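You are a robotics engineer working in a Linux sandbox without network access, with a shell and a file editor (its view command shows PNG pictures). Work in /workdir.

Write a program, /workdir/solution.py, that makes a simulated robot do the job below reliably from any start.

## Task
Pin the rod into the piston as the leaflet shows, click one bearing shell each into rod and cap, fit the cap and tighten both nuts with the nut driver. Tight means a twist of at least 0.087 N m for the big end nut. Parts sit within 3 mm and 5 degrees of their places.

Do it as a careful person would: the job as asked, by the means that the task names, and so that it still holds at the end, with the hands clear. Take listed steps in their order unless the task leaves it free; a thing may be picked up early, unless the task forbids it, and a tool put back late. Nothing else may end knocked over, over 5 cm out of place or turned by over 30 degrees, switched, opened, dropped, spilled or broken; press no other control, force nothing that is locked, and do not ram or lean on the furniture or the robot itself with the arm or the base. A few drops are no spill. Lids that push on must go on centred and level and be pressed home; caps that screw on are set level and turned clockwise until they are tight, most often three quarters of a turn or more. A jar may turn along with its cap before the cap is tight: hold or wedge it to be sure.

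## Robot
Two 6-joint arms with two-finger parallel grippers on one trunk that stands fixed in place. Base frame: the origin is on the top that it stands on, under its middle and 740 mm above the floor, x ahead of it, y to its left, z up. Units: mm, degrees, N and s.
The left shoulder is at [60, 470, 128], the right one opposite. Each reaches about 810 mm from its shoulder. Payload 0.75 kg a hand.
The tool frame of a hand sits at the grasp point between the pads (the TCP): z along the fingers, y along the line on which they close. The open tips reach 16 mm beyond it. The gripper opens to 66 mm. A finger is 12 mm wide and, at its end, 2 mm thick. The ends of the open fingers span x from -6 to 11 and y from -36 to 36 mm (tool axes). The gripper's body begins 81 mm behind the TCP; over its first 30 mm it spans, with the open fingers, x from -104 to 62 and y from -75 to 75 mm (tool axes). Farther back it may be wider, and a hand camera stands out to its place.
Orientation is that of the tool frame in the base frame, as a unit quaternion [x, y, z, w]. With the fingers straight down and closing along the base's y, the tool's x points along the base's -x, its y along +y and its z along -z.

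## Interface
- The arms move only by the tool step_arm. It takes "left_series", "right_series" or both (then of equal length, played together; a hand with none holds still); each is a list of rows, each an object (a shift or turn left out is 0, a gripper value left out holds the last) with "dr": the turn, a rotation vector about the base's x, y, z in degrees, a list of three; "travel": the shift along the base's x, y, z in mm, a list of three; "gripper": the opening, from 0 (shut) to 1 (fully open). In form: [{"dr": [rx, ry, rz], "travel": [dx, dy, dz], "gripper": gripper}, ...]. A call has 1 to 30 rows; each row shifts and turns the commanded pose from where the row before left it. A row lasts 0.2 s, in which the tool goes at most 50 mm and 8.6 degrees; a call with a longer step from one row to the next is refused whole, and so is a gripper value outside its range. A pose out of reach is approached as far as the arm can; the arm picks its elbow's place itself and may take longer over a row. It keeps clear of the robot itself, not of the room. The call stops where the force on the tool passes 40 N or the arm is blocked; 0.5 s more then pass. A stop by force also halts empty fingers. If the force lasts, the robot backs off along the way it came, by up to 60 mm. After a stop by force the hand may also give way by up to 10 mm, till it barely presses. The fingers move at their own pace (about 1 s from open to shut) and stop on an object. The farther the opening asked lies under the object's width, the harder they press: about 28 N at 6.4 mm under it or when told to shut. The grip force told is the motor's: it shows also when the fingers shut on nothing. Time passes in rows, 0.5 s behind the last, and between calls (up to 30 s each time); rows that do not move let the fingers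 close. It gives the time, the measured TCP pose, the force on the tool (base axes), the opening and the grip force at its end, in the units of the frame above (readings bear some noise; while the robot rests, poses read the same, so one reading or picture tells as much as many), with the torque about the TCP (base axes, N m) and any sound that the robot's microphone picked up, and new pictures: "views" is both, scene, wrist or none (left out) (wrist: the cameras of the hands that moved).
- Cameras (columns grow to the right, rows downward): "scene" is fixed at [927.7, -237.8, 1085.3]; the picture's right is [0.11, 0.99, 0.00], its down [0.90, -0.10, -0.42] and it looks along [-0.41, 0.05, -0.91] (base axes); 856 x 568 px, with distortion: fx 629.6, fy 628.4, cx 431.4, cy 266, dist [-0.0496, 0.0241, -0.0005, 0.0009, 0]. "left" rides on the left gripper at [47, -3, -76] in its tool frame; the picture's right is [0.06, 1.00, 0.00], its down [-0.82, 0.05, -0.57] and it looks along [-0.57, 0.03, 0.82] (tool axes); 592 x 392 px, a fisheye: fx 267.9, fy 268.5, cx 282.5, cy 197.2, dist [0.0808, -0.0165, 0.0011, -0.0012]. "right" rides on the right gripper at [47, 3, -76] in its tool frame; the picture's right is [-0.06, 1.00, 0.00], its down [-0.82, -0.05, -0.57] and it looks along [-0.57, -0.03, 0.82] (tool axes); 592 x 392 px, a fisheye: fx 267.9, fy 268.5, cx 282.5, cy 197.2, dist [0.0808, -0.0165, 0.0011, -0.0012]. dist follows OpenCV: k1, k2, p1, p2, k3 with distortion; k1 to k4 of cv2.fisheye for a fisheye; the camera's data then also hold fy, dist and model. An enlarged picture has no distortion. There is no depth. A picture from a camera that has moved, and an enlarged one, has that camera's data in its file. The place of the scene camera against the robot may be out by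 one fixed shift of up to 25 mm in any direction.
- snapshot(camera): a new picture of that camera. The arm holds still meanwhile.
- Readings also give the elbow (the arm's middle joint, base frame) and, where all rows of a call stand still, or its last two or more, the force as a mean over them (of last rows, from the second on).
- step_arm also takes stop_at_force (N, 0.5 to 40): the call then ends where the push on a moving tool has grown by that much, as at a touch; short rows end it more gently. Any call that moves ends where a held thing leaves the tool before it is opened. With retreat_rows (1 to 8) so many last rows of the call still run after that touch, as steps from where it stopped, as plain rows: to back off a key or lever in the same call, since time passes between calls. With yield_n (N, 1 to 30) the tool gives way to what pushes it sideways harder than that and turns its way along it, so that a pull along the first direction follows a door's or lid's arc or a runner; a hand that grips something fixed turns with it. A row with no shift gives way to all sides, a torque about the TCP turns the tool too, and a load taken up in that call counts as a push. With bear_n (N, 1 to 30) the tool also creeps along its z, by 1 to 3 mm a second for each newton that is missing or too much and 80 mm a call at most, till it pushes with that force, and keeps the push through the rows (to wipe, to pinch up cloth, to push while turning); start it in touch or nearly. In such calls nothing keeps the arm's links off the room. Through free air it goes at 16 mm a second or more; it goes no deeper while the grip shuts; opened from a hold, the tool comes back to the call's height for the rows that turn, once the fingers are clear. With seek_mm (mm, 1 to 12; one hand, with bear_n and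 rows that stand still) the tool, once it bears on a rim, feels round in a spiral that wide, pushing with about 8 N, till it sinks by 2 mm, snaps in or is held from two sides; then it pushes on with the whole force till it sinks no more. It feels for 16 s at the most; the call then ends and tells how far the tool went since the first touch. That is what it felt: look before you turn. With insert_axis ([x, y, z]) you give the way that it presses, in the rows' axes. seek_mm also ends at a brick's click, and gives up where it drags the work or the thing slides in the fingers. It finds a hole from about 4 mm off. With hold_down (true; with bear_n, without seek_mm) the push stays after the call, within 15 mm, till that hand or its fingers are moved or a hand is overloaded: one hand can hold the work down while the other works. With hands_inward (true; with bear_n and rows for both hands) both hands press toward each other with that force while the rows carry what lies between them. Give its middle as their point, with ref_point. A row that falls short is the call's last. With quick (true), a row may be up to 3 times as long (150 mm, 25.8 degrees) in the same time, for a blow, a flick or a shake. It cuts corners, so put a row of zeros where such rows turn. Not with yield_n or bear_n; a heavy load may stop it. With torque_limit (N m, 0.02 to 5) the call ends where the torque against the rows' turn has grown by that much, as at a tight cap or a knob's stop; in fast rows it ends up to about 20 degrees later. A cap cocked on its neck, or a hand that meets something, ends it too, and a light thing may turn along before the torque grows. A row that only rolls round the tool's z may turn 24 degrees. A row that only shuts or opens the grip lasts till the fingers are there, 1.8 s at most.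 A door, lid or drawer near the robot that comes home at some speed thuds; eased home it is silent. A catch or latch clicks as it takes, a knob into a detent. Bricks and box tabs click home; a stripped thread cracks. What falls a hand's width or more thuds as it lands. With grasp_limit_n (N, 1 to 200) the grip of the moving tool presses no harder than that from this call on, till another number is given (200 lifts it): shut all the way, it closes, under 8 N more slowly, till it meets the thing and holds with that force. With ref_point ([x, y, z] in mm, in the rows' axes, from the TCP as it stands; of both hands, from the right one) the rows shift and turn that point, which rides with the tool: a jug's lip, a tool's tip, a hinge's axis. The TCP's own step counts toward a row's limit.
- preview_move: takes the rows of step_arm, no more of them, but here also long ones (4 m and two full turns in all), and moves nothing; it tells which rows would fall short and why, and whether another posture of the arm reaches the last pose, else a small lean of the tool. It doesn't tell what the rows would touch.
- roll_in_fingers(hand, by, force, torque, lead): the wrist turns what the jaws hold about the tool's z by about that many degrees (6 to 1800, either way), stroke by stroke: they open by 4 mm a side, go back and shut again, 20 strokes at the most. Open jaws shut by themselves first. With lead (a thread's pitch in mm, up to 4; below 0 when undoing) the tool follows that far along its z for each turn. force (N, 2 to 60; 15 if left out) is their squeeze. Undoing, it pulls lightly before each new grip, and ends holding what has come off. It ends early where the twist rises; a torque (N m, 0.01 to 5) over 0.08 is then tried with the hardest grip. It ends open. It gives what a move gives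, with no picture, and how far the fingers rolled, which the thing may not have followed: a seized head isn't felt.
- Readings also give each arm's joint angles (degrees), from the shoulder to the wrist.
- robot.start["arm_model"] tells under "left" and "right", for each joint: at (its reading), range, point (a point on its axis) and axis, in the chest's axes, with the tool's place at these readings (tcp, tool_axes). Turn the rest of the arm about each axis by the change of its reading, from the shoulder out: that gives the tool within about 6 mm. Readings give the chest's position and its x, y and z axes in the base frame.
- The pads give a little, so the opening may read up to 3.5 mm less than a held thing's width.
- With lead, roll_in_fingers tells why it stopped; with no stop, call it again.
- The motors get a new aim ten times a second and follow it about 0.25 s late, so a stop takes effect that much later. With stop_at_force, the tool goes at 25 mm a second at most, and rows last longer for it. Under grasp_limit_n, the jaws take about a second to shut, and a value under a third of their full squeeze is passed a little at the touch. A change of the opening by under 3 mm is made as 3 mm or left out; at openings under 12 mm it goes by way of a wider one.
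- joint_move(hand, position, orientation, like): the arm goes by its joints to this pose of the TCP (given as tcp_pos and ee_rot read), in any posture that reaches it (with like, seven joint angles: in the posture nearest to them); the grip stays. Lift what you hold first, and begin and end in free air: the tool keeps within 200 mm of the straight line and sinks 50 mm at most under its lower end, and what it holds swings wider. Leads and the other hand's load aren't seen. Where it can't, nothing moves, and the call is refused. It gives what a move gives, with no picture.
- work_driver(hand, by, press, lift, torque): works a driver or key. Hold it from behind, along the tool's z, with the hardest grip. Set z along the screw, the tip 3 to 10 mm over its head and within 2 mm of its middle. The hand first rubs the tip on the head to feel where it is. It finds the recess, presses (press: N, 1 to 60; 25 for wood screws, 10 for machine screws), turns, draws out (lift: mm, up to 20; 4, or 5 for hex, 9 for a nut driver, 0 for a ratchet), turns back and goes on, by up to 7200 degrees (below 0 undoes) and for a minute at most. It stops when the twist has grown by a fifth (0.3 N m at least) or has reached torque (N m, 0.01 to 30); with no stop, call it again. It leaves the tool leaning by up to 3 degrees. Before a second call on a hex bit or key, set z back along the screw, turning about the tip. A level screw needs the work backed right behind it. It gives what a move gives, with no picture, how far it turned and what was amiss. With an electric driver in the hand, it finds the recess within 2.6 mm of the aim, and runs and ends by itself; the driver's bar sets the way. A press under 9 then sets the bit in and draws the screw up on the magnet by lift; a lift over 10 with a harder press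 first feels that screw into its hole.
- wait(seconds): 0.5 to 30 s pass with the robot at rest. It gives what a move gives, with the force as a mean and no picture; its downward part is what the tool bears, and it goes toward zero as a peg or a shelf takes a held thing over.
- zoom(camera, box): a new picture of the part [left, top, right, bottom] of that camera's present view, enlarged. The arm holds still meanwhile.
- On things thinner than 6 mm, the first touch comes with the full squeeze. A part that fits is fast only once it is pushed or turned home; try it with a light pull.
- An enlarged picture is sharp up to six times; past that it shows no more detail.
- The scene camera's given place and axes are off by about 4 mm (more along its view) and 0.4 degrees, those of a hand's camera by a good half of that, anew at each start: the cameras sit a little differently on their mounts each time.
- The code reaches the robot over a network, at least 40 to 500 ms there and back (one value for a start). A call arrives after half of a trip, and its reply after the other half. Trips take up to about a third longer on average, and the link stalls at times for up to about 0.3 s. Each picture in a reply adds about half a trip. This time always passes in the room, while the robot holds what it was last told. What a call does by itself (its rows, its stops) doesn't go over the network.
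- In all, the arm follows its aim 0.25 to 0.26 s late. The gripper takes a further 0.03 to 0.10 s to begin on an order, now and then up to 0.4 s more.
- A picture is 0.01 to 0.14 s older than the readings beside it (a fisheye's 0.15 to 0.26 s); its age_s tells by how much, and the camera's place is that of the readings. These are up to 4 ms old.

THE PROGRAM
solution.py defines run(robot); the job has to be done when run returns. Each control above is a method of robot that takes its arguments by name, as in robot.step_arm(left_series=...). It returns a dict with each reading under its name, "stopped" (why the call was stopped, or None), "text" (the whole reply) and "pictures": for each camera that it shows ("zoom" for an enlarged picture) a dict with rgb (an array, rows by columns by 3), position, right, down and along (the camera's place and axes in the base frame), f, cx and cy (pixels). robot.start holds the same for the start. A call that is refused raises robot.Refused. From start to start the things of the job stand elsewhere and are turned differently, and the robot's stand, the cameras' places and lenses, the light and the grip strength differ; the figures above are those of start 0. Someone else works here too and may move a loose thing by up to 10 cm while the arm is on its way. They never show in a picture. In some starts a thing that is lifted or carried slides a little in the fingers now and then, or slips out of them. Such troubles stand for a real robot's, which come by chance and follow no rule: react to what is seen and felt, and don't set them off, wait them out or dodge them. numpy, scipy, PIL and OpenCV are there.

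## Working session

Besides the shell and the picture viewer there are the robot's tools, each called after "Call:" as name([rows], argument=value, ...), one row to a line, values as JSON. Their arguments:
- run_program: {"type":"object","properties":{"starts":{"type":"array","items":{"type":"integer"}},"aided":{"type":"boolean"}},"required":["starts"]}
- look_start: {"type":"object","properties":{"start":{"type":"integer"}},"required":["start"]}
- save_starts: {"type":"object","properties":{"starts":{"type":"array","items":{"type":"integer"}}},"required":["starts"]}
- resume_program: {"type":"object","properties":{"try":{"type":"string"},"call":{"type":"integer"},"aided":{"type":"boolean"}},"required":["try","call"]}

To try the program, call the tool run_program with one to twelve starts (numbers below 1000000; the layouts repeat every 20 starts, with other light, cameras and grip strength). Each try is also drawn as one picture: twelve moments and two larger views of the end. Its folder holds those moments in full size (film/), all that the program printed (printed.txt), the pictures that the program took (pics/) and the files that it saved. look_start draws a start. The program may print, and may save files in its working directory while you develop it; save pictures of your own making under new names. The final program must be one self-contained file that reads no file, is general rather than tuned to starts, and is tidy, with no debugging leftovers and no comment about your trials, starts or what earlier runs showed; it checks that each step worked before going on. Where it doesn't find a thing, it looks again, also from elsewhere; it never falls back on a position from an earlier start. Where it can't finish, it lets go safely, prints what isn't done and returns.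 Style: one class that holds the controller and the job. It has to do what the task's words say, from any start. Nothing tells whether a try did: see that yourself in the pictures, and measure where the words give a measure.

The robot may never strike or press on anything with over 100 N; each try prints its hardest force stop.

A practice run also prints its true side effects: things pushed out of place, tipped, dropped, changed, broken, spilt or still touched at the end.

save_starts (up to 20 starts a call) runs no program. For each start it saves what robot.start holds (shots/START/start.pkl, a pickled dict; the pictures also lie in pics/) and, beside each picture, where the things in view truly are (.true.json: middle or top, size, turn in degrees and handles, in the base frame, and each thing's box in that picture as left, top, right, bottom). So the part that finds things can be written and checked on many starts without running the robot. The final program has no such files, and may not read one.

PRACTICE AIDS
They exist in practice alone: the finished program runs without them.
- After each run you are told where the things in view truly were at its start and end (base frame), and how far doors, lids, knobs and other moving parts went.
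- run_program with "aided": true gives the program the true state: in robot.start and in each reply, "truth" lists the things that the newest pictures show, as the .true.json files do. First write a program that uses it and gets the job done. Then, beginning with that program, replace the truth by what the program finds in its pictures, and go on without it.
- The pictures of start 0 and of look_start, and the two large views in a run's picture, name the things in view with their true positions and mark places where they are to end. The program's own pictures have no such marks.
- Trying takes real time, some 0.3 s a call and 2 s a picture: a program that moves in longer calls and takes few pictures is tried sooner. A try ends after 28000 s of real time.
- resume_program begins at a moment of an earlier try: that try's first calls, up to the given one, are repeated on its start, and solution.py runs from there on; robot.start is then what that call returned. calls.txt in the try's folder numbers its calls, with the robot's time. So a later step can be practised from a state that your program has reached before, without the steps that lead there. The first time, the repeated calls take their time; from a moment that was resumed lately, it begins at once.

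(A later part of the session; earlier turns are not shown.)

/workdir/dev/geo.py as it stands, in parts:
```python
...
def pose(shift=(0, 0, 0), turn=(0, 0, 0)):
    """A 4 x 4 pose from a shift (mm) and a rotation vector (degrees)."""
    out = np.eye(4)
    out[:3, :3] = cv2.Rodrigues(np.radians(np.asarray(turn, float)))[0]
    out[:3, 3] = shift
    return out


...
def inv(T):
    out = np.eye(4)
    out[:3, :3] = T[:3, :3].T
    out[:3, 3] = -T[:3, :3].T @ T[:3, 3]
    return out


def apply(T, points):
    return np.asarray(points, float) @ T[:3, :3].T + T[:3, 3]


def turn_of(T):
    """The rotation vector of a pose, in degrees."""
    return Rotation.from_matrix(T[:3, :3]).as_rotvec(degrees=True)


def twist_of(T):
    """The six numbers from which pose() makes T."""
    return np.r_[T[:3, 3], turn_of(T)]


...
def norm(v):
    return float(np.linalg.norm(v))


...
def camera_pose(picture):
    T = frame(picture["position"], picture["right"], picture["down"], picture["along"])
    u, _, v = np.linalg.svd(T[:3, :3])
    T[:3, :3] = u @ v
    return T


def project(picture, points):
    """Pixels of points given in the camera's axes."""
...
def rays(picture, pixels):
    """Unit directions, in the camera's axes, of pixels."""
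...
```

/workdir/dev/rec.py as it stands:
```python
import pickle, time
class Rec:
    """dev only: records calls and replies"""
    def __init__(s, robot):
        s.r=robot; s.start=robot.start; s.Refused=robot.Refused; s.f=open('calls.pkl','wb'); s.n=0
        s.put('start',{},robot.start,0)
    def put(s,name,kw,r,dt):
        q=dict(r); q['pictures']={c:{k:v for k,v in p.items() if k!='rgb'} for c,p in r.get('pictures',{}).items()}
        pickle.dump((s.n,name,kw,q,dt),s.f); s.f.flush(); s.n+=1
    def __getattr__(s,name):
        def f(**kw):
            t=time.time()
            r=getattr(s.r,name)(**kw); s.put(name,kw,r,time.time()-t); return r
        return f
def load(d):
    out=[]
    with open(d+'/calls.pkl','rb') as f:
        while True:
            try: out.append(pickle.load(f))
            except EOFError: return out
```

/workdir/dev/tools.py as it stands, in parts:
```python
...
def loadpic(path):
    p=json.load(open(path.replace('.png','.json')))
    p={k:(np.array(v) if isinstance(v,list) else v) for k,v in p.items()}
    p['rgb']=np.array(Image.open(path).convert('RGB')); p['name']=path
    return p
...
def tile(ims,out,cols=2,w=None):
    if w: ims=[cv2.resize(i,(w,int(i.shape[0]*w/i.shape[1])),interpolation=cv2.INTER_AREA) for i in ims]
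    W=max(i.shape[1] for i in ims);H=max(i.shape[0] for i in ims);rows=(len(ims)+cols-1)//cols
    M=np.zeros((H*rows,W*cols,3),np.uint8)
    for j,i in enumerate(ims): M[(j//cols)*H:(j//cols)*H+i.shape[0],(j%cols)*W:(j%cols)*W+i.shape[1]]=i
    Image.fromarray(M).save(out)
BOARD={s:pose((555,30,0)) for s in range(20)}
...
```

View /workdir/pics/m.png

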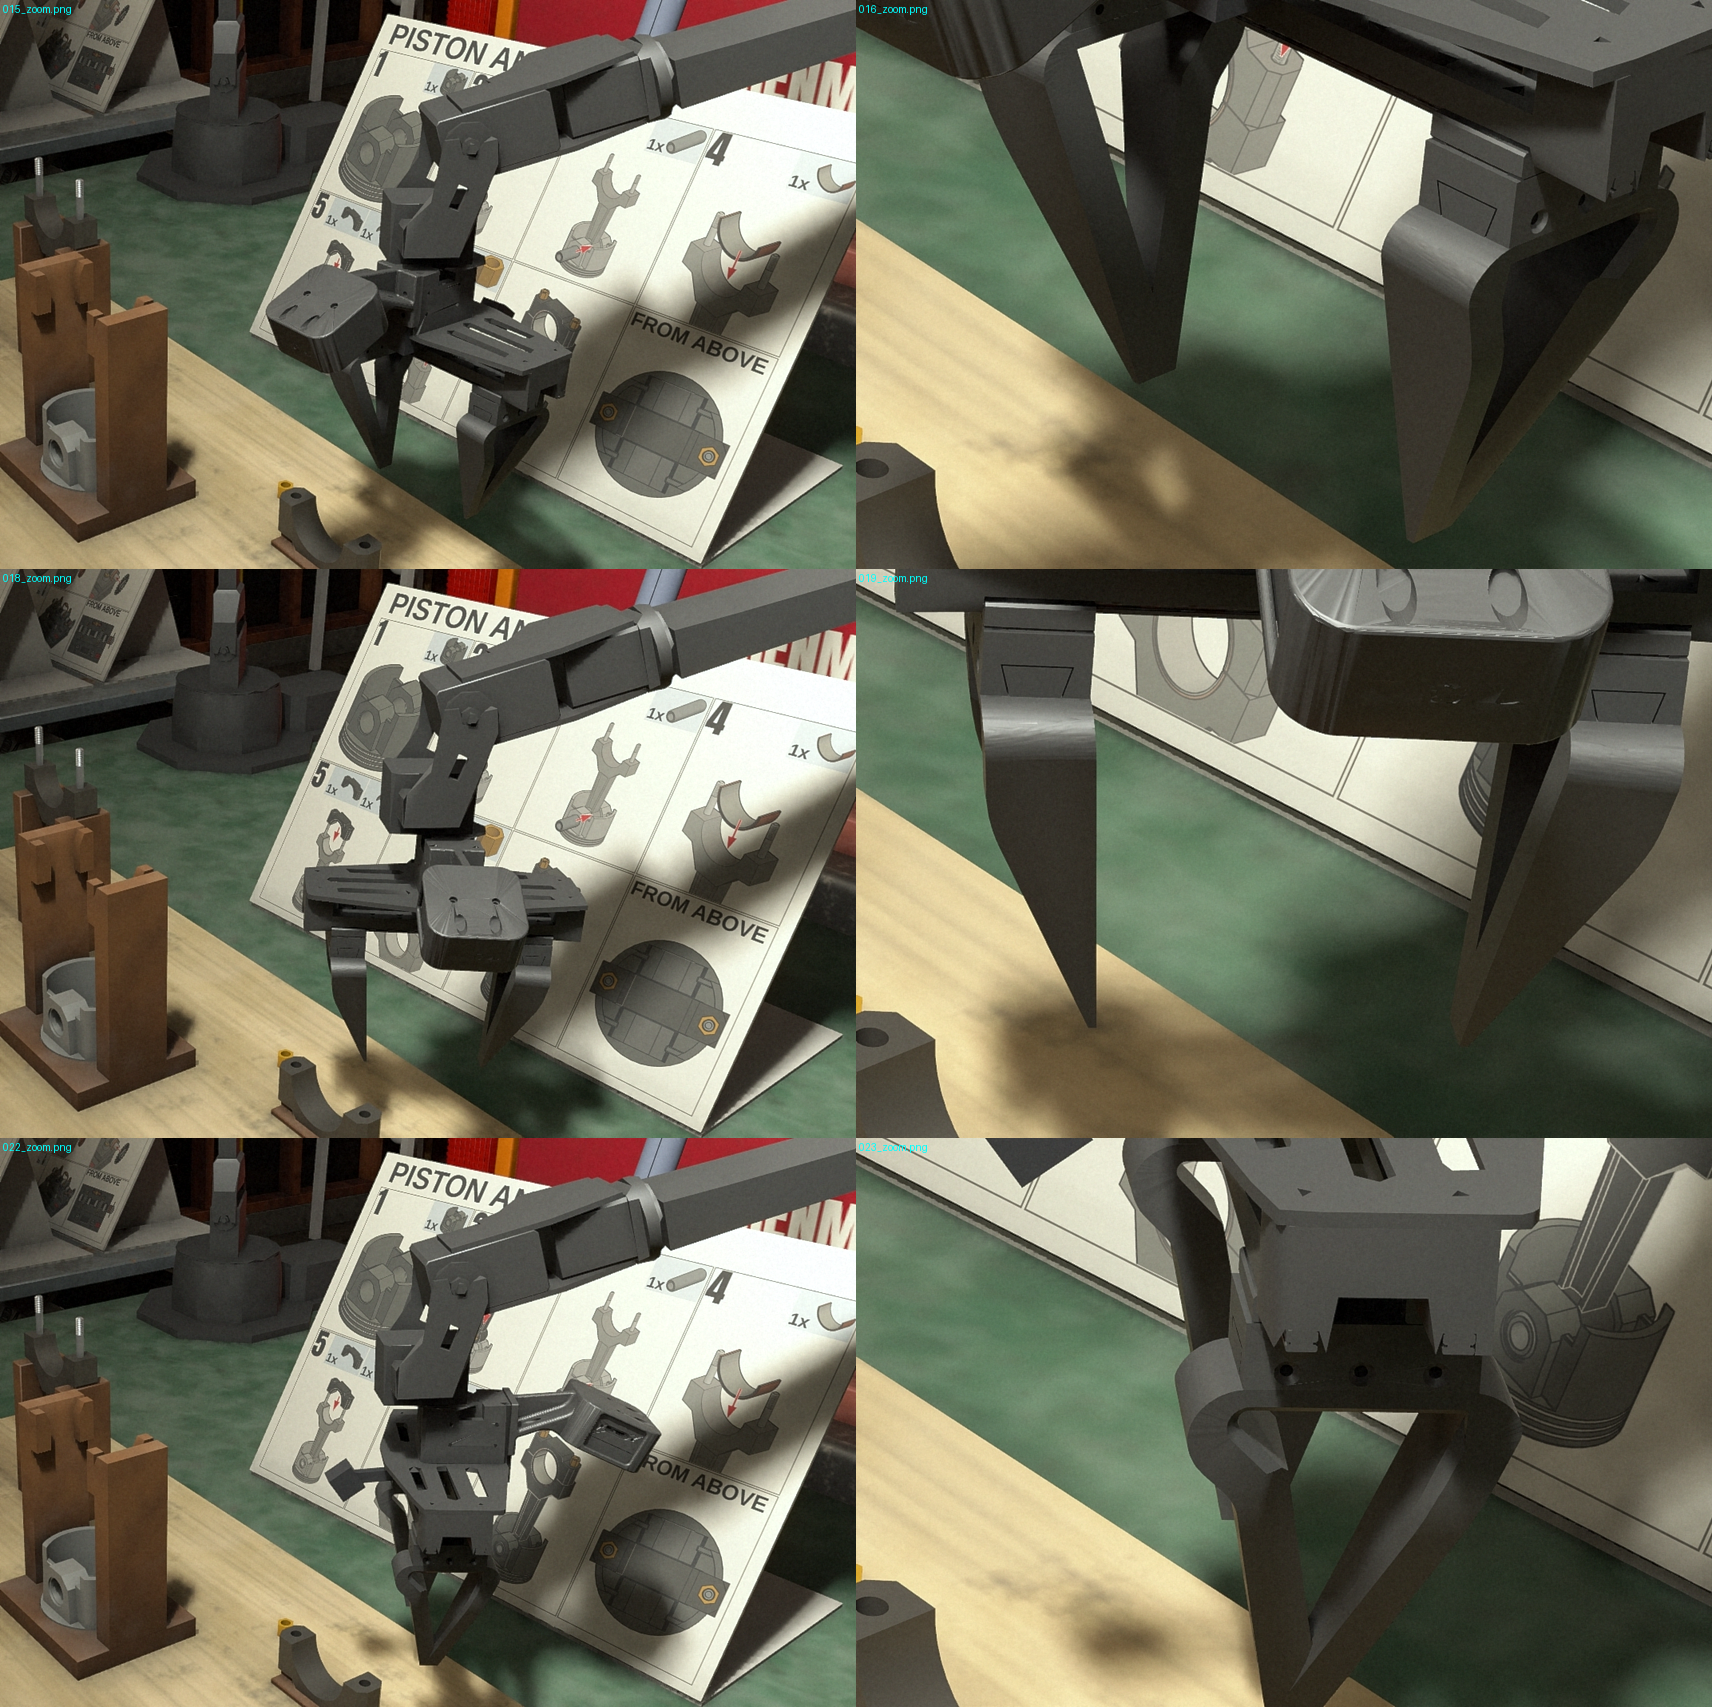

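View /workdir/pics/m2.png

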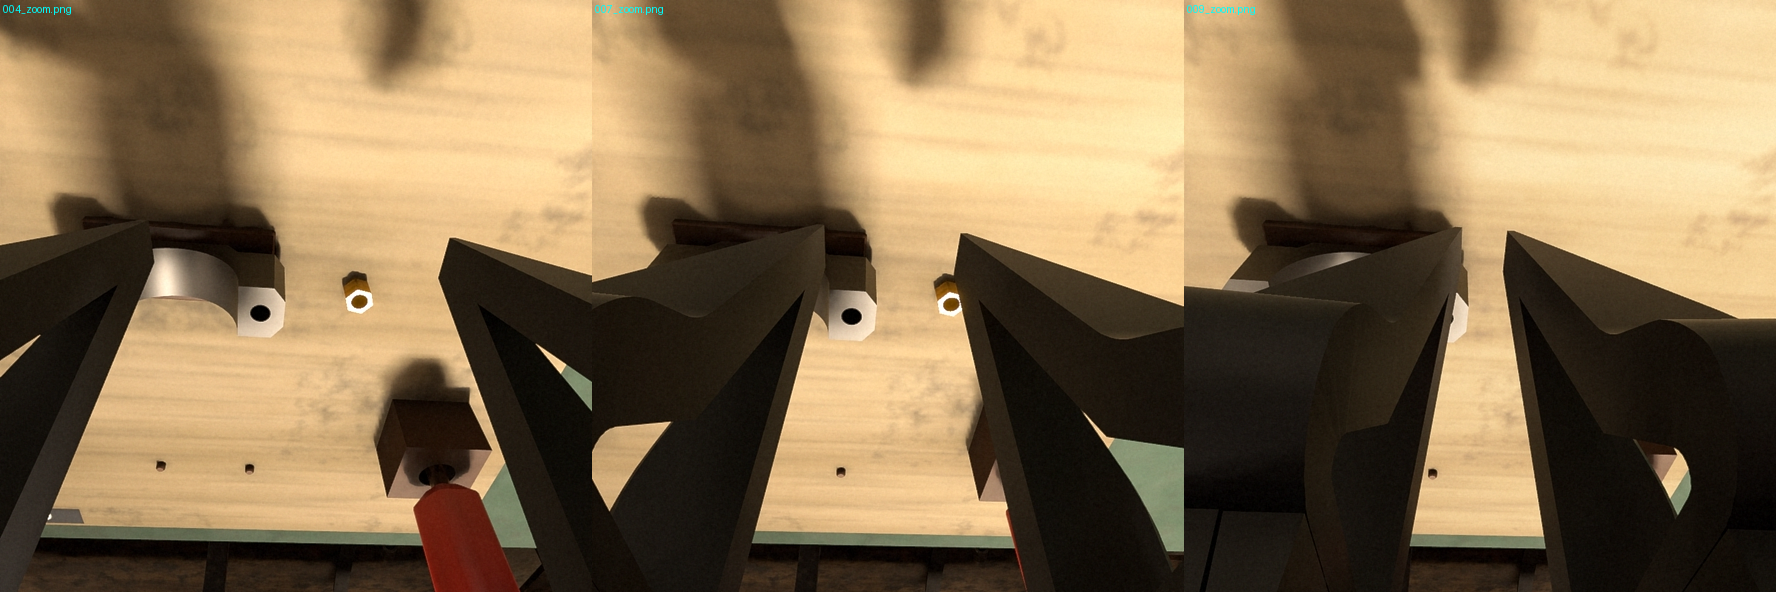

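```bash
cd /workdir/dev; cat >> tools.py <<'E'
from rec import load
def toolpose(r,h):
    T=np.eye(4); T[:3,:3]=Rotation.from_quat(r[h+'_ee_rot']).as_matrix(); T[:3,3]=r[h+'_tcp_pos']; return T
def runpics(d):
    """[(picture, call name, kwargs, last reply with readings)] in order"""
    files=sorted(glob.glob(d+'/pics/*.png')); out=[]; last=None; used={}
    for n,name,kw,r,dt in load(d):
        if 'left_tcp_pos' in r: last=r
        for c in r['pictures']:
            fs=[f for f in files if f.endswith('_'+c+'.png')]; i=used.get(c,0); used[c]=i+1
            p=loadpic(fs[i]); p['cam']=kw.get('camera',c); p['call']=n; out.append((p,name,kw,last))
    return out
E
cat > tri2.py <<'E'
from tools import *
from scipy.optimize import least_squares
for h in ('left','right'):
    M=[]
    for s in range(20):
        st=pickle.load(open(f'/workdir/shots/{s}/start.pkl','rb')); M.append(twist_of(inv(toolpose(st,h))@camera_pose(st['pictures'][h])))
    print(h,np.mean(M,0).round(2),np.std(M,0).round(2))
    if h=='left': mount=pose(np.mean(M,0)[:3],np.mean(M,0)[3:])
R=runpics('/workdir/runs/005_start8'); R=[x for x in R if x[1]=='zoom']
print([x[3]['left_finger_gap'] for x in R[:4]])
def tri(side,*a):
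    A=0;b=0
    for i,u in a:
        c=mount[:3,3]-[0,side*R[i][3]['left_finger_gap']/2,0]; d=mount[:3,:3]@rays(R[i][0],u)[0]; M=np.eye(3)-np.outer(d,d); A=A+M; b=b+M@c
    return np.linalg.solve(A,b).round(1)
print('R tip',tri(1,(0,(449,238)),(2,(323,231))),tri(1,(0,(438,277)),(2,(320,273))),'apex',tri(1,(0,(479,304)),(2,(335,297))))
print('L tip',tri(-1,(0,(149,221)),(2,(278,228))),tri(-1,(0,(154,260)),(1,(233,265))),'apex',tri(-1,(0,(115,284)),(2,(265,290))))
print('R neck',tri(1,(1,(528,339)),(2,(428,334))),'hole corner',tri(1,(1,(517,436)),(2,(418,434))))
def on(i,us,y):
    out=[]
    for u in us:
        c=mount[:3,3]; d=mount[:3,:3]@rays(R[i][0],u)[0]; out.append((c+d*(y-c[1])/d[1]).round(1)[[0,2]])
    return out
print('R inner -x edge',on(0,[(438,277),(570,590)],33+0.5),'hole -x',on(0,[(590,528)],33.5))
# scene views of the hand: fit the hand's pose from picked finger tips, then back-project
cams=pickle.load(open('fit2.pkl','rb'))[1]; C=BOARD[8]@cams[8]
def hand(i,tips):
    T0=toolpose(R[i][3],'left')
    o=least_squares(lambda x:np.r_[np.ravel([project(R[i][0],apply(inv(C)@T0@pose(x[:3],x[3:]),p))[0]-u for p,u in tips]),x[:3]/2,x[3:]/1.],np.zeros(6)); print(o.x.round(1))
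    return T0@pose(o.x[:3],o.x[3:])
def back(i,T,us,ax,val):
    L=inv(T)@C; return [tuple(int(v) for v in (L[:3,3]+(L[:3,:3]@rays(R[i][0],u)[0])*(val-L[ax,3])/(L[:3,:3]@rays(R[i][0],u)[0])[ax]).round()) for u in us]
T=hand(7,[((-6,-33,16),(240,458)),((-6,33,16),(600,476))])
print('finger outer',back(7,T,[(232,458),(133,245),(122,190),(126,130)],0,-20))
print('rail',back(6,T,[(303,352),(586,362),(308,297),(586,325)],0,-18),'box',back(6,T,[(420,385),(528,395),(425,320),(528,325)],0,-98))
T=hand(8,[((6,-33,16),(420,525)),((-6,-33,16),(437,527))])
print('box side',back(8,T,[(645,333),(662,302),(585,246),(562,296),(515,290),(510,255)],1,0),'cam',back(8,T,[(327,335),(345,320),(366,338),(350,360)],1,0),'motor',back(8,T,[(381,215),(383,262),(470,258),(495,150),(412,130),(383,280)],1,0))
print('finger',back(9,T,[(335,290),(665,290),(390,510),(640,335),(400,215),(625,215)],1,-53),'rail end',back(9,T,[(405,215),(628,215),(415,85),(640,90)],1,-75))
E
python3 tri2.py
```

```text
left [ 47.1   -2.77 -75.47 -28.07 -26.4   83.6 ] [0.39 0.54 0.14 0.07 0.06 0.05]
right [ 46.94   2.83 -76.07 -26.84 -28.52  90.2 ] [0.16 0.26 0.18 0.07 0.07 0.07]
[66.0, 29.9, 9.9, 0.0]
R tip [11.6  1.7 14.6] [ 1.2  2.2 15.3] apex [ 5.9  3.4 -4.1]
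L tip [11.4  1.7 15. ] [ 2.1  1.8 14.7] apex [ 6.5 -0.1 -4.3]
R neck [ 23.6   7.3 -41.1] hole corner [ 15.4   6.9 -46.4]
R inner -x edge [array([ 3.5, 11.5]), array([ -4.9, -51.4])] hole -x [array([  3.6, -48.7])]
[ 4.1 -2.2  0.8  0.4  0.3 -2.1]
finger outer [(-20, -36, 7), (-20, -57, -36), (-20, -59, -47), (-20, -60, -59)]
rail [(-18, -76, -80), (-18, 76, -81), (-18, -75, -113), (-18, 73, -104)] box [(-98, -25, -106), (-98, 26, -103), (-98, -26, -140), (-98, 22, -140)]
[ 3.6  0.7  0.1 -0.1  0.4  0.5]
box side [(-111, 0, -93), (-118, 0, -112), (-74, 0, -143), (-65, 0, -113), (-40, 0, -116), (-36, 0, -136)] cam [(60, 0, -85), (50, 0, -95), (38, 0, -84), (46, 0, -70)] motor [(33, 0, -158), (31, 0, -130), (-15, 0, -134), (-23, 0, -195), (20, 0, -205), (31, 0, -120)]
finger [(23, -53, -50), (-30, -53, -53), (11, -53, -8), (-27, -53, -44), (13, -53, -65), (-23, -53, -67)] rail end [(15, -75, -77), (-20, -75, -79), (15, -75, -100), (-20, -75, -101)]
```

```bash
cd /workdir/dev; cat > kin.py <<'E'
from geo import *
UPPER, FORE, HAND, ELBOW_OFFSET = 305.9, 300.0, 199.7, 11.31
SHOULDER={'left':np.array([60,470,128.]),'right':np.array([60,-470,128.])}
LIMITS=np.array([(-175,175),(-104,70),(2,178),(-175,175),(-105,126),(-175,175)],float)
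def spin(axis,angle):
    c,s=np.cos(np.radians(angle)),np.sin(np.radians(angle))
    return np.array([[c,0,s],[0,1,0],[-s,0,c]] if axis=='y' else [[c,-s,0],[s,c,0],[0,0,1]])
def chain(h,q):
    """tool pose, joint points, joint axes"""
    R1=spin('z',q[0]); elbow=SHOULDER[h]+R1@spin('y',q[1]+ELBOW_OFFSET)@Z*UPPER
    R3=R1@spin('y',q[1]+q[2]); wrist=elbow+R3@Z*FORE
    R4=R3@spin('z',q[3]); R6=R4@spin('y',q[4])@spin('z',q[5])
    T=np.eye(4); T[:3,:3]=R6; T[:3,3]=wrist+R6[:,2]*HAND
    return T,np.array([SHOULDER[h],SHOULDER[h],elbow,wrist,wrist,wrist]),np.array([Z,R1[:,1],R1[:,1],R3[:,2],R4[:,1],R6[:,2]])
def fk(h,q): return chain(h,q)[0]
def jac(h,q):
    """mm and degrees per degree"""
    T,P,A=chain(h,q); return np.r_[np.cross(A,T[:3,3]-P).T*np.pi/180,A.T]
def ik(h,T,near=None):
    w=T[:3,3]-HAND*T[:3,2]-SHOULDER[h]; r=norm(w)
    c=(r*r-UPPER**2-FORE**2)/(2*UPPER*FORE)
    if abs(c)>1: return None
    bend=np.arccos(c)
    upper=np.degrees(np.arctan2(np.hypot(*w[:2]),w[2])-np.arctan2(FORE*np.sin(bend),UPPER+FORE*c))
    q=[np.degrees(np.arctan2(w[1],w[0])),upper-ELBOW_OFFSET,np.degrees(bend)+ELBOW_OFFSET]
    W=(spin('z',q[0])@spin('y',q[1]+q[2])).T@T[:3,:3]
    opts=[]
    for s in (1,-1):
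        o=np.r_[q,np.degrees([np.arctan2(s*W[1,2],s*W[0,2]),s*np.arccos(np.clip(W[2,2],-1,1)),np.arctan2(s*W[2,1],-s*W[2,0])])]
        if near is not None: o[[3,5]]+=360*np.round((near[[3,5]]-o[[3,5]])/360)
        opts.append(o)
    return opts[0] if near is None else min(opts,key=lambda o:np.abs(o-near).sum())
def qread(r,h):
    q=np.delete(np.array(r[h+'_joint angles'],float),2)
    return q*[-1,1,1,-1,1,-1] if h=='left' else q
E
cat > an1.py <<'E'
from tools import *
from kin import *
np.set_printoptions(precision=2,suppress=True,linewidth=200)
C=load('/workdir/runs/004_start0'); h='left'
cmd=toolpose(C[0][3],h); rows=[]
for n,name,kw,r,dt in C:
    if 'left_tcp_pos' not in r: continue
    for row in kw.get('left_series',[]):
        cmd[:3,3]+=row.get('travel',[0,0,0]); cmd[:3,:3]=pose(turn=row.get('dr',[0,0,0]))[:3,:3]@cmd[:3,:3]
    q0=qread(r,h); T=toolpose(r,h); q=ik(h,T,q0); qc=ik(h,cmd,q0)
    J=jac(h,q); tau=J[:3].T@np.array(r[h+'_ft_force'])*0.18/np.pi+J[3:].T@np.array(r[h+'_moment'])
    rows.append((q,qc,tau,fk(h,q0)[:3,3]-T[:3,3]))
    if n<38: print(n,'q',q,'cmd-q',qc-q,'tau',tau)
print('fk err',np.mean([x[3] for x in rows],0),np.std([x[3] for x in rows],0))
e=np.array([x[1]-x[0] for x in rows[2:-2]]); t=np.array([x[2] for x in rows[2:-2]])
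for j in range(6):
    k=np.polyfit(e[:,j],t[:,j],1); print(j,k,np.std(t[:,j]-np.polyval(k,e[:,j])),e[:,j].min(),e[:,j].max())
E
python3 an1.py
```

```text
0 q [-50.08   5.04  81.85  -0.07  93.91 -49.86] cmd-q [0. 0. 0. 0. 0. 0.] tau [-0.25  0.28  0.2  -0.11 -0.04  0.03]
1 q [-39.15   5.51  79.63   2.7   75.75  -9.53] cmd-q [-0.1   0.25 -0.59  0.55 -0.28  0.  ] tau [-0.15 -0.1   1.29 -0.03  1.21  0.04]
2 q [-34.24  16.89  89.69   1.05  53.47  -4.69] cmd-q [-0.03  1.08 -0.76  0.78 -0.3  -0.41] tau [-0.28 -1.47 -1.32  0.02 -0.23  0.07]
3 q [-34.26  16.89  89.86   1.06  53.29  -4.72] cmd-q [-0.01  1.07 -0.94  0.76 -0.12 -0.38] tau [-0.56 -1.27 -1.16 -0.1  -0.2   0.04]
4 q [-34.22  16.98  89.89   1.    53.29  -4.65] cmd-q [-0.05  0.99 -0.96  0.83 -0.12 -0.45] tau [-0.02 -1.07 -0.59  0.09  0.09  0.03]
9 q [-34.14  17.16  89.88   0.99  53.4   -4.49] cmd-q [-0.05  0.96 -1.18  0.8  -0.15 -0.52] tau [-0.48 -0.27  1.15 -0.07  0.99  0.05]
10 q [-34.01  17.64  89.57   0.84  53.43  -4.29] cmd-q [-0.11  0.62 -1.1   0.92 -0.1  -0.63] tau [-0.    0.86  3.16  0.02  1.83  0.02]
11 q [-33.9   17.88  89.27   0.84  53.38  -4.19] cmd-q [-0.14  0.54 -1.04  0.88  0.03 -0.64] tau [0.12 0.55 2.87 0.11 1.67 0.03]
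12 q [-33.77  18.09  88.94   0.83  53.39  -4.05] cmd-q [-0.2   0.48 -0.94  0.86  0.09 -0.69] tau [-0.43  0.38  2.47 -0.03  1.41  0.05]
13 q [-33.64  18.3   88.57   0.67  53.51  -3.96] cmd-q [-0.26  0.42 -0.8   0.99  0.05 -0.69] tau [-0.12  0.49  2.89  0.06  1.67  0.04]
14 q [-33.62  18.59  88.19   0.7   53.85  -3.95] cmd-q [-0.21  0.29 -0.66  0.93 -0.21 -0.62] tau [-0.7   1.09  3.42 -0.16  1.95  0.04]
15 q [-33.62  18.62  88.12   0.7   53.89  -3.94] cmd-q [-0.28  0.1  -0.35  0.96 -0.33 -0.71] tau [-0.5   0.38  2.57 -0.12  1.55  0.01]
16 q [-33.61  18.63  88.08   0.69  53.91  -3.93] cmd-q [-0.36 -0.06 -0.08  1.   -0.43 -0.81] tau [-0.75  0.2   0.51 -0.11  0.3   0.08]
17 q [-33.61  18.64  88.09   0.69  53.9   -3.93] cmd-q [-0.44 -0.22  0.14  1.03 -0.49 -0.9 ] tau [-0.23 -0.55  0.01  0.02  0.33  0.02]
18 q [-33.62  18.63  88.16   0.74  53.74  -3.97] cmd-q [-0.5  -0.36  0.31  1.01 -0.41 -0.95] tau [-0.03 -1.29 -1.75  0.07 -0.59  0.05]
19 q [-33.64  18.6   88.38   0.71  53.66  -3.97] cmd-q [-0.55 -0.48  0.32  1.08 -0.41 -1.04] tau [ 0.01 -0.33 -1.13  0.03 -0.53 -0.  ]
20 q [-33.61  18.55  88.79   0.65  53.4   -3.93] cmd-q [-0.65 -0.58  0.14  1.17 -0.23 -1.18] tau [-0.51 -1.05 -2.49 -0.12 -1.2   0.01]
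21 q [-33.64  18.57  89.14   0.72  53.3   -4.02] cmd-q [-0.7  -0.75  0.02  1.14 -0.21 -1.18] tau [ 0.37 -0.14 -2.24  0.14 -1.31  0.01]
22 q [-33.81  18.61  89.18   0.74  53.32  -4.19] cmd-q [-0.61 -0.95  0.21  1.15 -0.3  -1.1 ] tau [ 0.1  -1.09 -2.94  0.04 -1.45 -0.01]
23 q [-33.81  18.57  89.07   0.78  53.37  -4.21] cmd-q [-0.24 -0.15 -0.84  0.94  0.04 -0.62] tau [-0.38  1.28  2.29 -0.1   0.96  0.01]
24 q [-33.75  18.57  88.94   0.67  53.35  -4.09] cmd-q [-0.52 -0.61 -0.01  1.15 -0.18 -1.01] tau [-0.42  0.17 -1.14 -0.18 -0.86 -0.03]
25 q [-33.75  18.52  89.07   0.67  53.26  -4.1 ] cmd-q [-0.41 -0.66  0.01  1.11 -0.15 -0.88] tau [ 0.   -0.79 -2.65  0.02 -1.38  0.03]
26 q [-33.8   18.57  89.13   0.73  53.42  -4.18] cmd-q [-0.25 -0.81  0.11  1.   -0.36 -0.67] tau [ 0.28 -0.99 -2.96  0.13 -1.57  0.01]
27 q [-33.71  18.52  89.24   0.7   53.35  -4.08] cmd-q [-0.23 -0.87  0.16  0.99 -0.35 -0.64] tau [-0.02 -0.15 -2.55  0.06 -1.59  0.01]
28 q [-33.66  18.55  89.27   0.77  53.44  -4.05] cmd-q [-0.17 -1.    0.28  0.88 -0.49 -0.54] tau [-0.41  0.08 -2.14  0.01 -1.34  0.05]
29 q [-33.55  18.49  89.58   0.72  53.18  -3.92] cmd-q [-0.17 -1.04  0.12  0.87 -0.29 -0.54] tau [ 0.06 -0.03 -2.56  0.14 -1.57  0.05]
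30 q [-33.39  18.42  89.71   0.66  53.13  -3.74] cmd-q [-0.22 -1.07  0.15  0.89 -0.29 -0.59] tau [-0.24 -0.22 -3.18  0.04 -2.04  0.04]
31 q [-33.38  18.4   89.71   0.66  53.14  -3.73] cmd-q [-0.34 -0.95 -0.01  0.94 -0.25 -0.73] tau [-0.12  0.88 -0.27  0.02 -0.51  0.05]
32 q [-33.38  18.39  89.69   0.66  53.17  -3.73] cmd-q [-0.45 -0.84 -0.14  0.98 -0.22 -0.86] tau [ 0.13  0.23 -0.78  0.15 -0.63  0.07]
33 q [-33.38  18.39  89.68   0.66  53.19  -3.73] cmd-q [-0.56 -0.73 -0.28  1.03 -0.19 -0.99] tau [-0.07  0.33 -1.16  0.01 -0.94  0.02]
34 q [-33.5   18.33  89.73   0.57  53.16  -3.81] cmd-q [-0.55 -0.57 -0.49  1.16 -0.1  -1.04] tau [-0.07  1.01  0.54 -0.04 -0.08 -0.01]
35 q [-33.51  18.33  89.69   0.57  53.2   -3.82] cmd-q [-0.65 -0.47 -0.6   1.2  -0.08 -1.16] tau [ 0.21  1.4   0.85  0.03 -0.   -0.  ]
36 q [-33.68  18.37  89.57   0.66  53.28  -4.14] cmd-q [-0.59 -0.41 -0.64  1.16 -0.1  -0.96] tau [ 0.38  0.94  1.37  0.07  0.51 -0.01]
37 q [-33.66  18.31  89.66   0.55  53.11  -3.96] cmd-q [-0.71 -0.24 -0.89  1.32  0.12 -1.27] tau [ 0.52  1.23  1.57  0.06  0.54 -0.04]
fk err [ 0.3  -0.11 -0.28] [0.2  0.24 0.31]
0 [-0.79 -0.36] 0.2653707562677592 -0.7138048894488236 -0.009053568776877796
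1 [-0.31  0.14] 0.8629249694807207 -1.0683150533310979 1.0759233268453698
2 [-3.34 -1.32] 1.1271219828045391 -1.1780037724051766 0.32152636263307954
3 [ 0.05 -0.04] 0.08058035398684167 0.7632828193255741 1.3198196426316056
4 [2.41 0.36] 0.8349948839250887 -0.4923776993784301 0.22497851892229193
5 [0.07 0.08] 0.027070489161939246 -1.3305958950653407 -0.3816546283895059
```

```bash
cd /workdir
cat > solution.py <<'E'
import sys; sys.path.insert(0,'/workdir/dev')
import numpy as np
from rec import Rec
from tools import *
from kin import *
def tp(p,tilt,az,roll=0):
    T=pose(p); T[:3,:3]=spin('z',az)@spin('y',180-tilt)@spin('z',roll); return T
def run(robot):
    robot=Rec(robot); H=('left','right')
    cmd={h:toolpose(robot.start,h) for h in H}; qc={h:ik(h,cmd[h],qread(robot.start,h)) for h in H}
    def go(q,n=None,pad=0):
        n=n or int(max(np.abs((q[h]-qc[h])/[3,3,3,6,6,6]).max() for h in H))+1
        kw={}
        for h in H:
            rows=[]
            for k in range(n):
                T=fk(h,qc[h]+(q[h]-qc[h])*(k+1)/n); rows.append({'travel':list(T[:3,3]-cmd[h][:3,3]),'dr':list(turn_of(T@inv(cmd[h])))}); cmd[h]=T
            kw[h+'_series']=rows+[{}]*pad; qc[h]=q[h].copy()
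        return robot.step_arm(**kw)
    def to(l,r): go({'left':ik('left',l,qc['left']),'right':ik('right',r,qc['right'])})
    to(tp((400,220,280),10,-20),tp((450,-620,300),10,0))
    for l,r in ((tp((480,230,150),20,-30),tp((560,-300,150),45,0)),(tp((555,100,240),70,-90),tp((500,-130,260),70,0))):
        to(l,r); q0={h:qc[h].copy() for h in H}
        step=np.array([.1,.2,.2,.2,.2,.2])
        for k in list(range(1,8))+list(range(6,-8,-1))+list(range(-6,8))+[0]:
            go({h:q0[h]+step*k*np.array([1,1,-1,1,1,1]) for h in H},1)
        for k in range(3): robot.wait(seconds=2)
        for k in (7,7.5,8,8.5,-7,-8,0):
            go({h:q0[h]+step*k*np.array([1,1,-1,1,1,1]) for h in H},1); robot.wait(seconds=1.5)
        to(tp((480,230,260),30,-40),tp((520,-300,260),45,0))
E
```

```text
(no output)
```

Call:
run_program(starts=[0,1])

```text
start 0: the program ran to its end; ended at 165 s after 111 calls; force stops 0; side effects: none; picture: runs/006_start0/film.png
truly, at the start (base frame, mm): forged piston rod middle [485.0, -130.0, 100.0], turned 90.0 degrees; wrist pin middle [615.0, -120.0, 35.0], turned 90.0 degrees; big end cap middle [485.0, 190.0, 34.0], turned 90.0 degrees; bearing shell middle [615.0, -240.0, 35.0], turned 90.0 degrees; bearing shell middle [515.0, -240.0, 35.0], turned 90.0 degrees; big end nut middle [395.0, 108.0, 20.0], turned 117.0 degrees; big end nut middle [457.0, 264.0, 20.0], turned -54.0 degrees; mailer leaflet middle [233.0, -860.0, 173.0], turned 90.0 degrees; piston leaflet middle [243.0, -34.0, 133.0], turned 90.0 degrees; stubby nut driver middle [575.0, 310.0, 64.0], turned 90.0 degrees; piston parts board middle [535.0, 30.0, 81.0], turned 90.0 degrees; slipper piston middle [555.0, 30.0, 41.0], turned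 90.0 degrees; cylinder head leaflet middle [27.0, -860.0, 173.0], turned 90.0 degrees
truly, at the end (base frame, mm): forged piston rod middle [485.0, -130.0, 100.0], turned 90.0 degrees; wrist pin middle [615.0, -120.0, 35.0], turned 90.0 degrees; big end cap middle [485.0, 190.0, 34.0], turned 90.0 degrees; bearing shell middle [615.0, -240.0, 35.0], turned 90.0 degrees; bearing shell middle [515.0, -240.0, 35.0], turned 90.0 degrees; big end nut middle [395.0, 108.0, 20.0], turned 117.0 degrees; big end nut middle [457.0, 264.0, 20.0], turned -54.0 degrees; stubby nut driver middle [575.0, 310.0, 64.0], turned 90.0 degrees; slipper piston middle [555.0, 30.0, 41.0], turned 90.0 degrees; piston parts board middle [535.0, 30.0, 81.0], turned 90.0 degrees; piston leaflet middle [243.0, -34.0, 133.0], turned 90.0 degrees

start 1: the program ran to its end; ended at 137 s after 111 calls; force stops 0; side effects: none; picture: runs/006_start1/film.png
truly, at the start (base frame, mm): forged piston rod middle [485.0, -130.0, 100.0], turned 90.0 degrees; wrist pin middle [615.0, -120.0, 35.0], turned 90.0 degrees; big end cap middle [485.0, 190.0, 34.0], turned 90.0 degrees; bearing shell middle [615.0, -240.0, 35.0], turned 90.0 degrees; bearing shell middle [515.0, -240.0, 35.0], turned 90.0 degrees; big end nut middle [421.0, 72.0, 20.0], turned -57.0 degrees; big end nut middle [457.0, 124.0, 20.0], turned -70.0 degrees; piston leaflet middle [256.0, 148.0, 133.0], turned 87.0 degrees; mailer leaflet middle [234.0, -860.0, 173.0], turned 90.0 degrees; piston parts board middle [535.0, 30.0, 81.0], turned 90.0 degrees; slipper piston middle [555.0, 30.0, 41.0], turned 90.0 degrees; stubby nut driver middle [575.0, 310.0, 64.0], turned 90.0 degrees; cylinder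 head leaflet middle [28.0, -860.0, 173.0], turned 90.0 degrees
truly, at the end (base frame, mm): forged piston rod middle [485.0, -130.0, 100.0], turned 90.0 degrees; wrist pin middle [615.0, -120.0, 35.0], turned 90.0 degrees; big end cap middle [485.0, 190.0, 34.0], turned 90.0 degrees; bearing shell middle [615.0, -240.0, 35.0], turned 90.0 degrees; bearing shell middle [515.0, -240.0, 35.0], turned 90.0 degrees; big end nut middle [421.0, 72.0, 20.0], turned -57.0 degrees; big end nut middle [457.0, 124.0, 20.0], turned -70.0 degrees; stubby nut driver middle [575.0, 310.0, 64.0], turned 90.0 degrees; piston leaflet middle [256.0, 148.0, 133.0], turned 87.0 degrees; slipper piston middle [555.0, 30.0, 41.0], turned 90.0 degrees; piston parts board middle [535.0, 30.0, 81.0], turned 90.0 degrees
```

```bash
cd /workdir/dev; cat > plot.py <<'E'
import numpy as np, cv2
COL=[(200,0,0),(0,130,0),(0,0,220),(200,120,0),(150,0,150),(0,150,150),(0,0,0)]
def plot(series,title='',size=(560,300),lines=True):
    W,H=size; im=np.full((H,W,3),255,np.uint8)
    xs=np.concatenate([np.asarray(s[0],float) for s in series]); ys=np.concatenate([np.asarray(s[1],float) for s in series])
    x0,x1,y0,y1=xs.min(),xs.max()+1e-9,ys.min(),ys.max()+1e-9
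    P=lambda x,y:(int(45+(x-x0)/(x1-x0)*(W-55)),int(H-18-(y-y0)/(y1-y0)*(H-36)))
    for lo,hi,ax in ((x0,x1,0),(y0,y1,1)):
        st=10**np.floor(np.log10((hi-lo)/3)); st*=[1,2,5,10][int(np.searchsorted([6,12,30],(hi-lo)/st))]
        for v in np.arange(np.ceil(lo/st)*st,hi,st):
            a,b=(P(v,y0),P(v,y1)) if ax==0 else (P(x0,v),P(x1,v)); cv2.line(im,a,b,(220,220,220))
            cv2.putText(im,'%.4g'%round(v,6),(a[0]-10,H-4) if ax==0 else (2,a[1]+4),0,.38,(0,0,0))
    for k,s in enumerate(series):
        pts=[P(x,y) for x,y in zip(s[0],s[1])]
        for p in pts: cv2.circle(im,p,2,COL[k%7],-1)
        if lines: cv2.polylines(im,[np.array(pts,np.int32)],False,COL[k%7],1,cv2.LINE_AA)
    cv2.putText(im,title,(50,12),0,.45,(0,0,0)); return im
E
cat > an2.py <<'E'
from tools import *
from kin import *
from plot import plot
def qbest(r,h):
    q0=qread(r,h); T=toolpose(r,h); q=q0.copy()
    F,P,A=chain(h,q); J=jac(h,q); Je=np.cross(A,P[2]-P).T*np.pi/180; Je[:,2:]=0
    M=np.r_[J[:3]/.1,J[3:]/.04,Je/.1,np.eye(6)/.04]; b=np.r_[(T[:3,3]-F[:3,3])/.1,turn_of(T@inv(F))/.04,(r[h+'_elbow']-P[2])/.1,np.zeros(6)]
    return q+np.linalg.lstsq(M,b,rcond=None)[0]
def series(d,h):
    C=load(d); cmd=toolpose(C[0][3],h); rows=[]
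    for n,name,kw,r,dt in C:
        if 'left_tcp_pos' not in r: continue
        for row in kw.get(h+'_series',[]):
            cmd[:3,3]+=row.get('travel',[0,0,0]); cmd[:3,:3]=pose(turn=row.get('dr',[0,0,0]))[:3,:3]@cmd[:3,:3]
        q=qbest(r,h); rows.append(np.r_[r['t'],q,ik(h,cmd,q),r[h+'_ft_force'],r[h+'_moment']])
    return np.array(rows)
if __name__=='__main__':
    ims=[]
    S=[series('/workdir/runs/006_start0','left'),series('/workdir/runs/006_start1','right')]
    for j in range(6):
        for A,(a,b) in ((S[0],(2,56)),(S[0],(57,111)),(S[1],(2,56))):
            A=A[a:b]; ims.append(plot([(A[:,0],A[:,7+j]-A[0,7+j]),(A[:,0],A[:,1+j]-A[0,7+j])],f'joint {j} q={A[0,1+j]:.0f}',(560,270)))
    tile(ims,'/workdir/pics/m.png',3)
E
python3 an2.py
```

```text
(no output)
```

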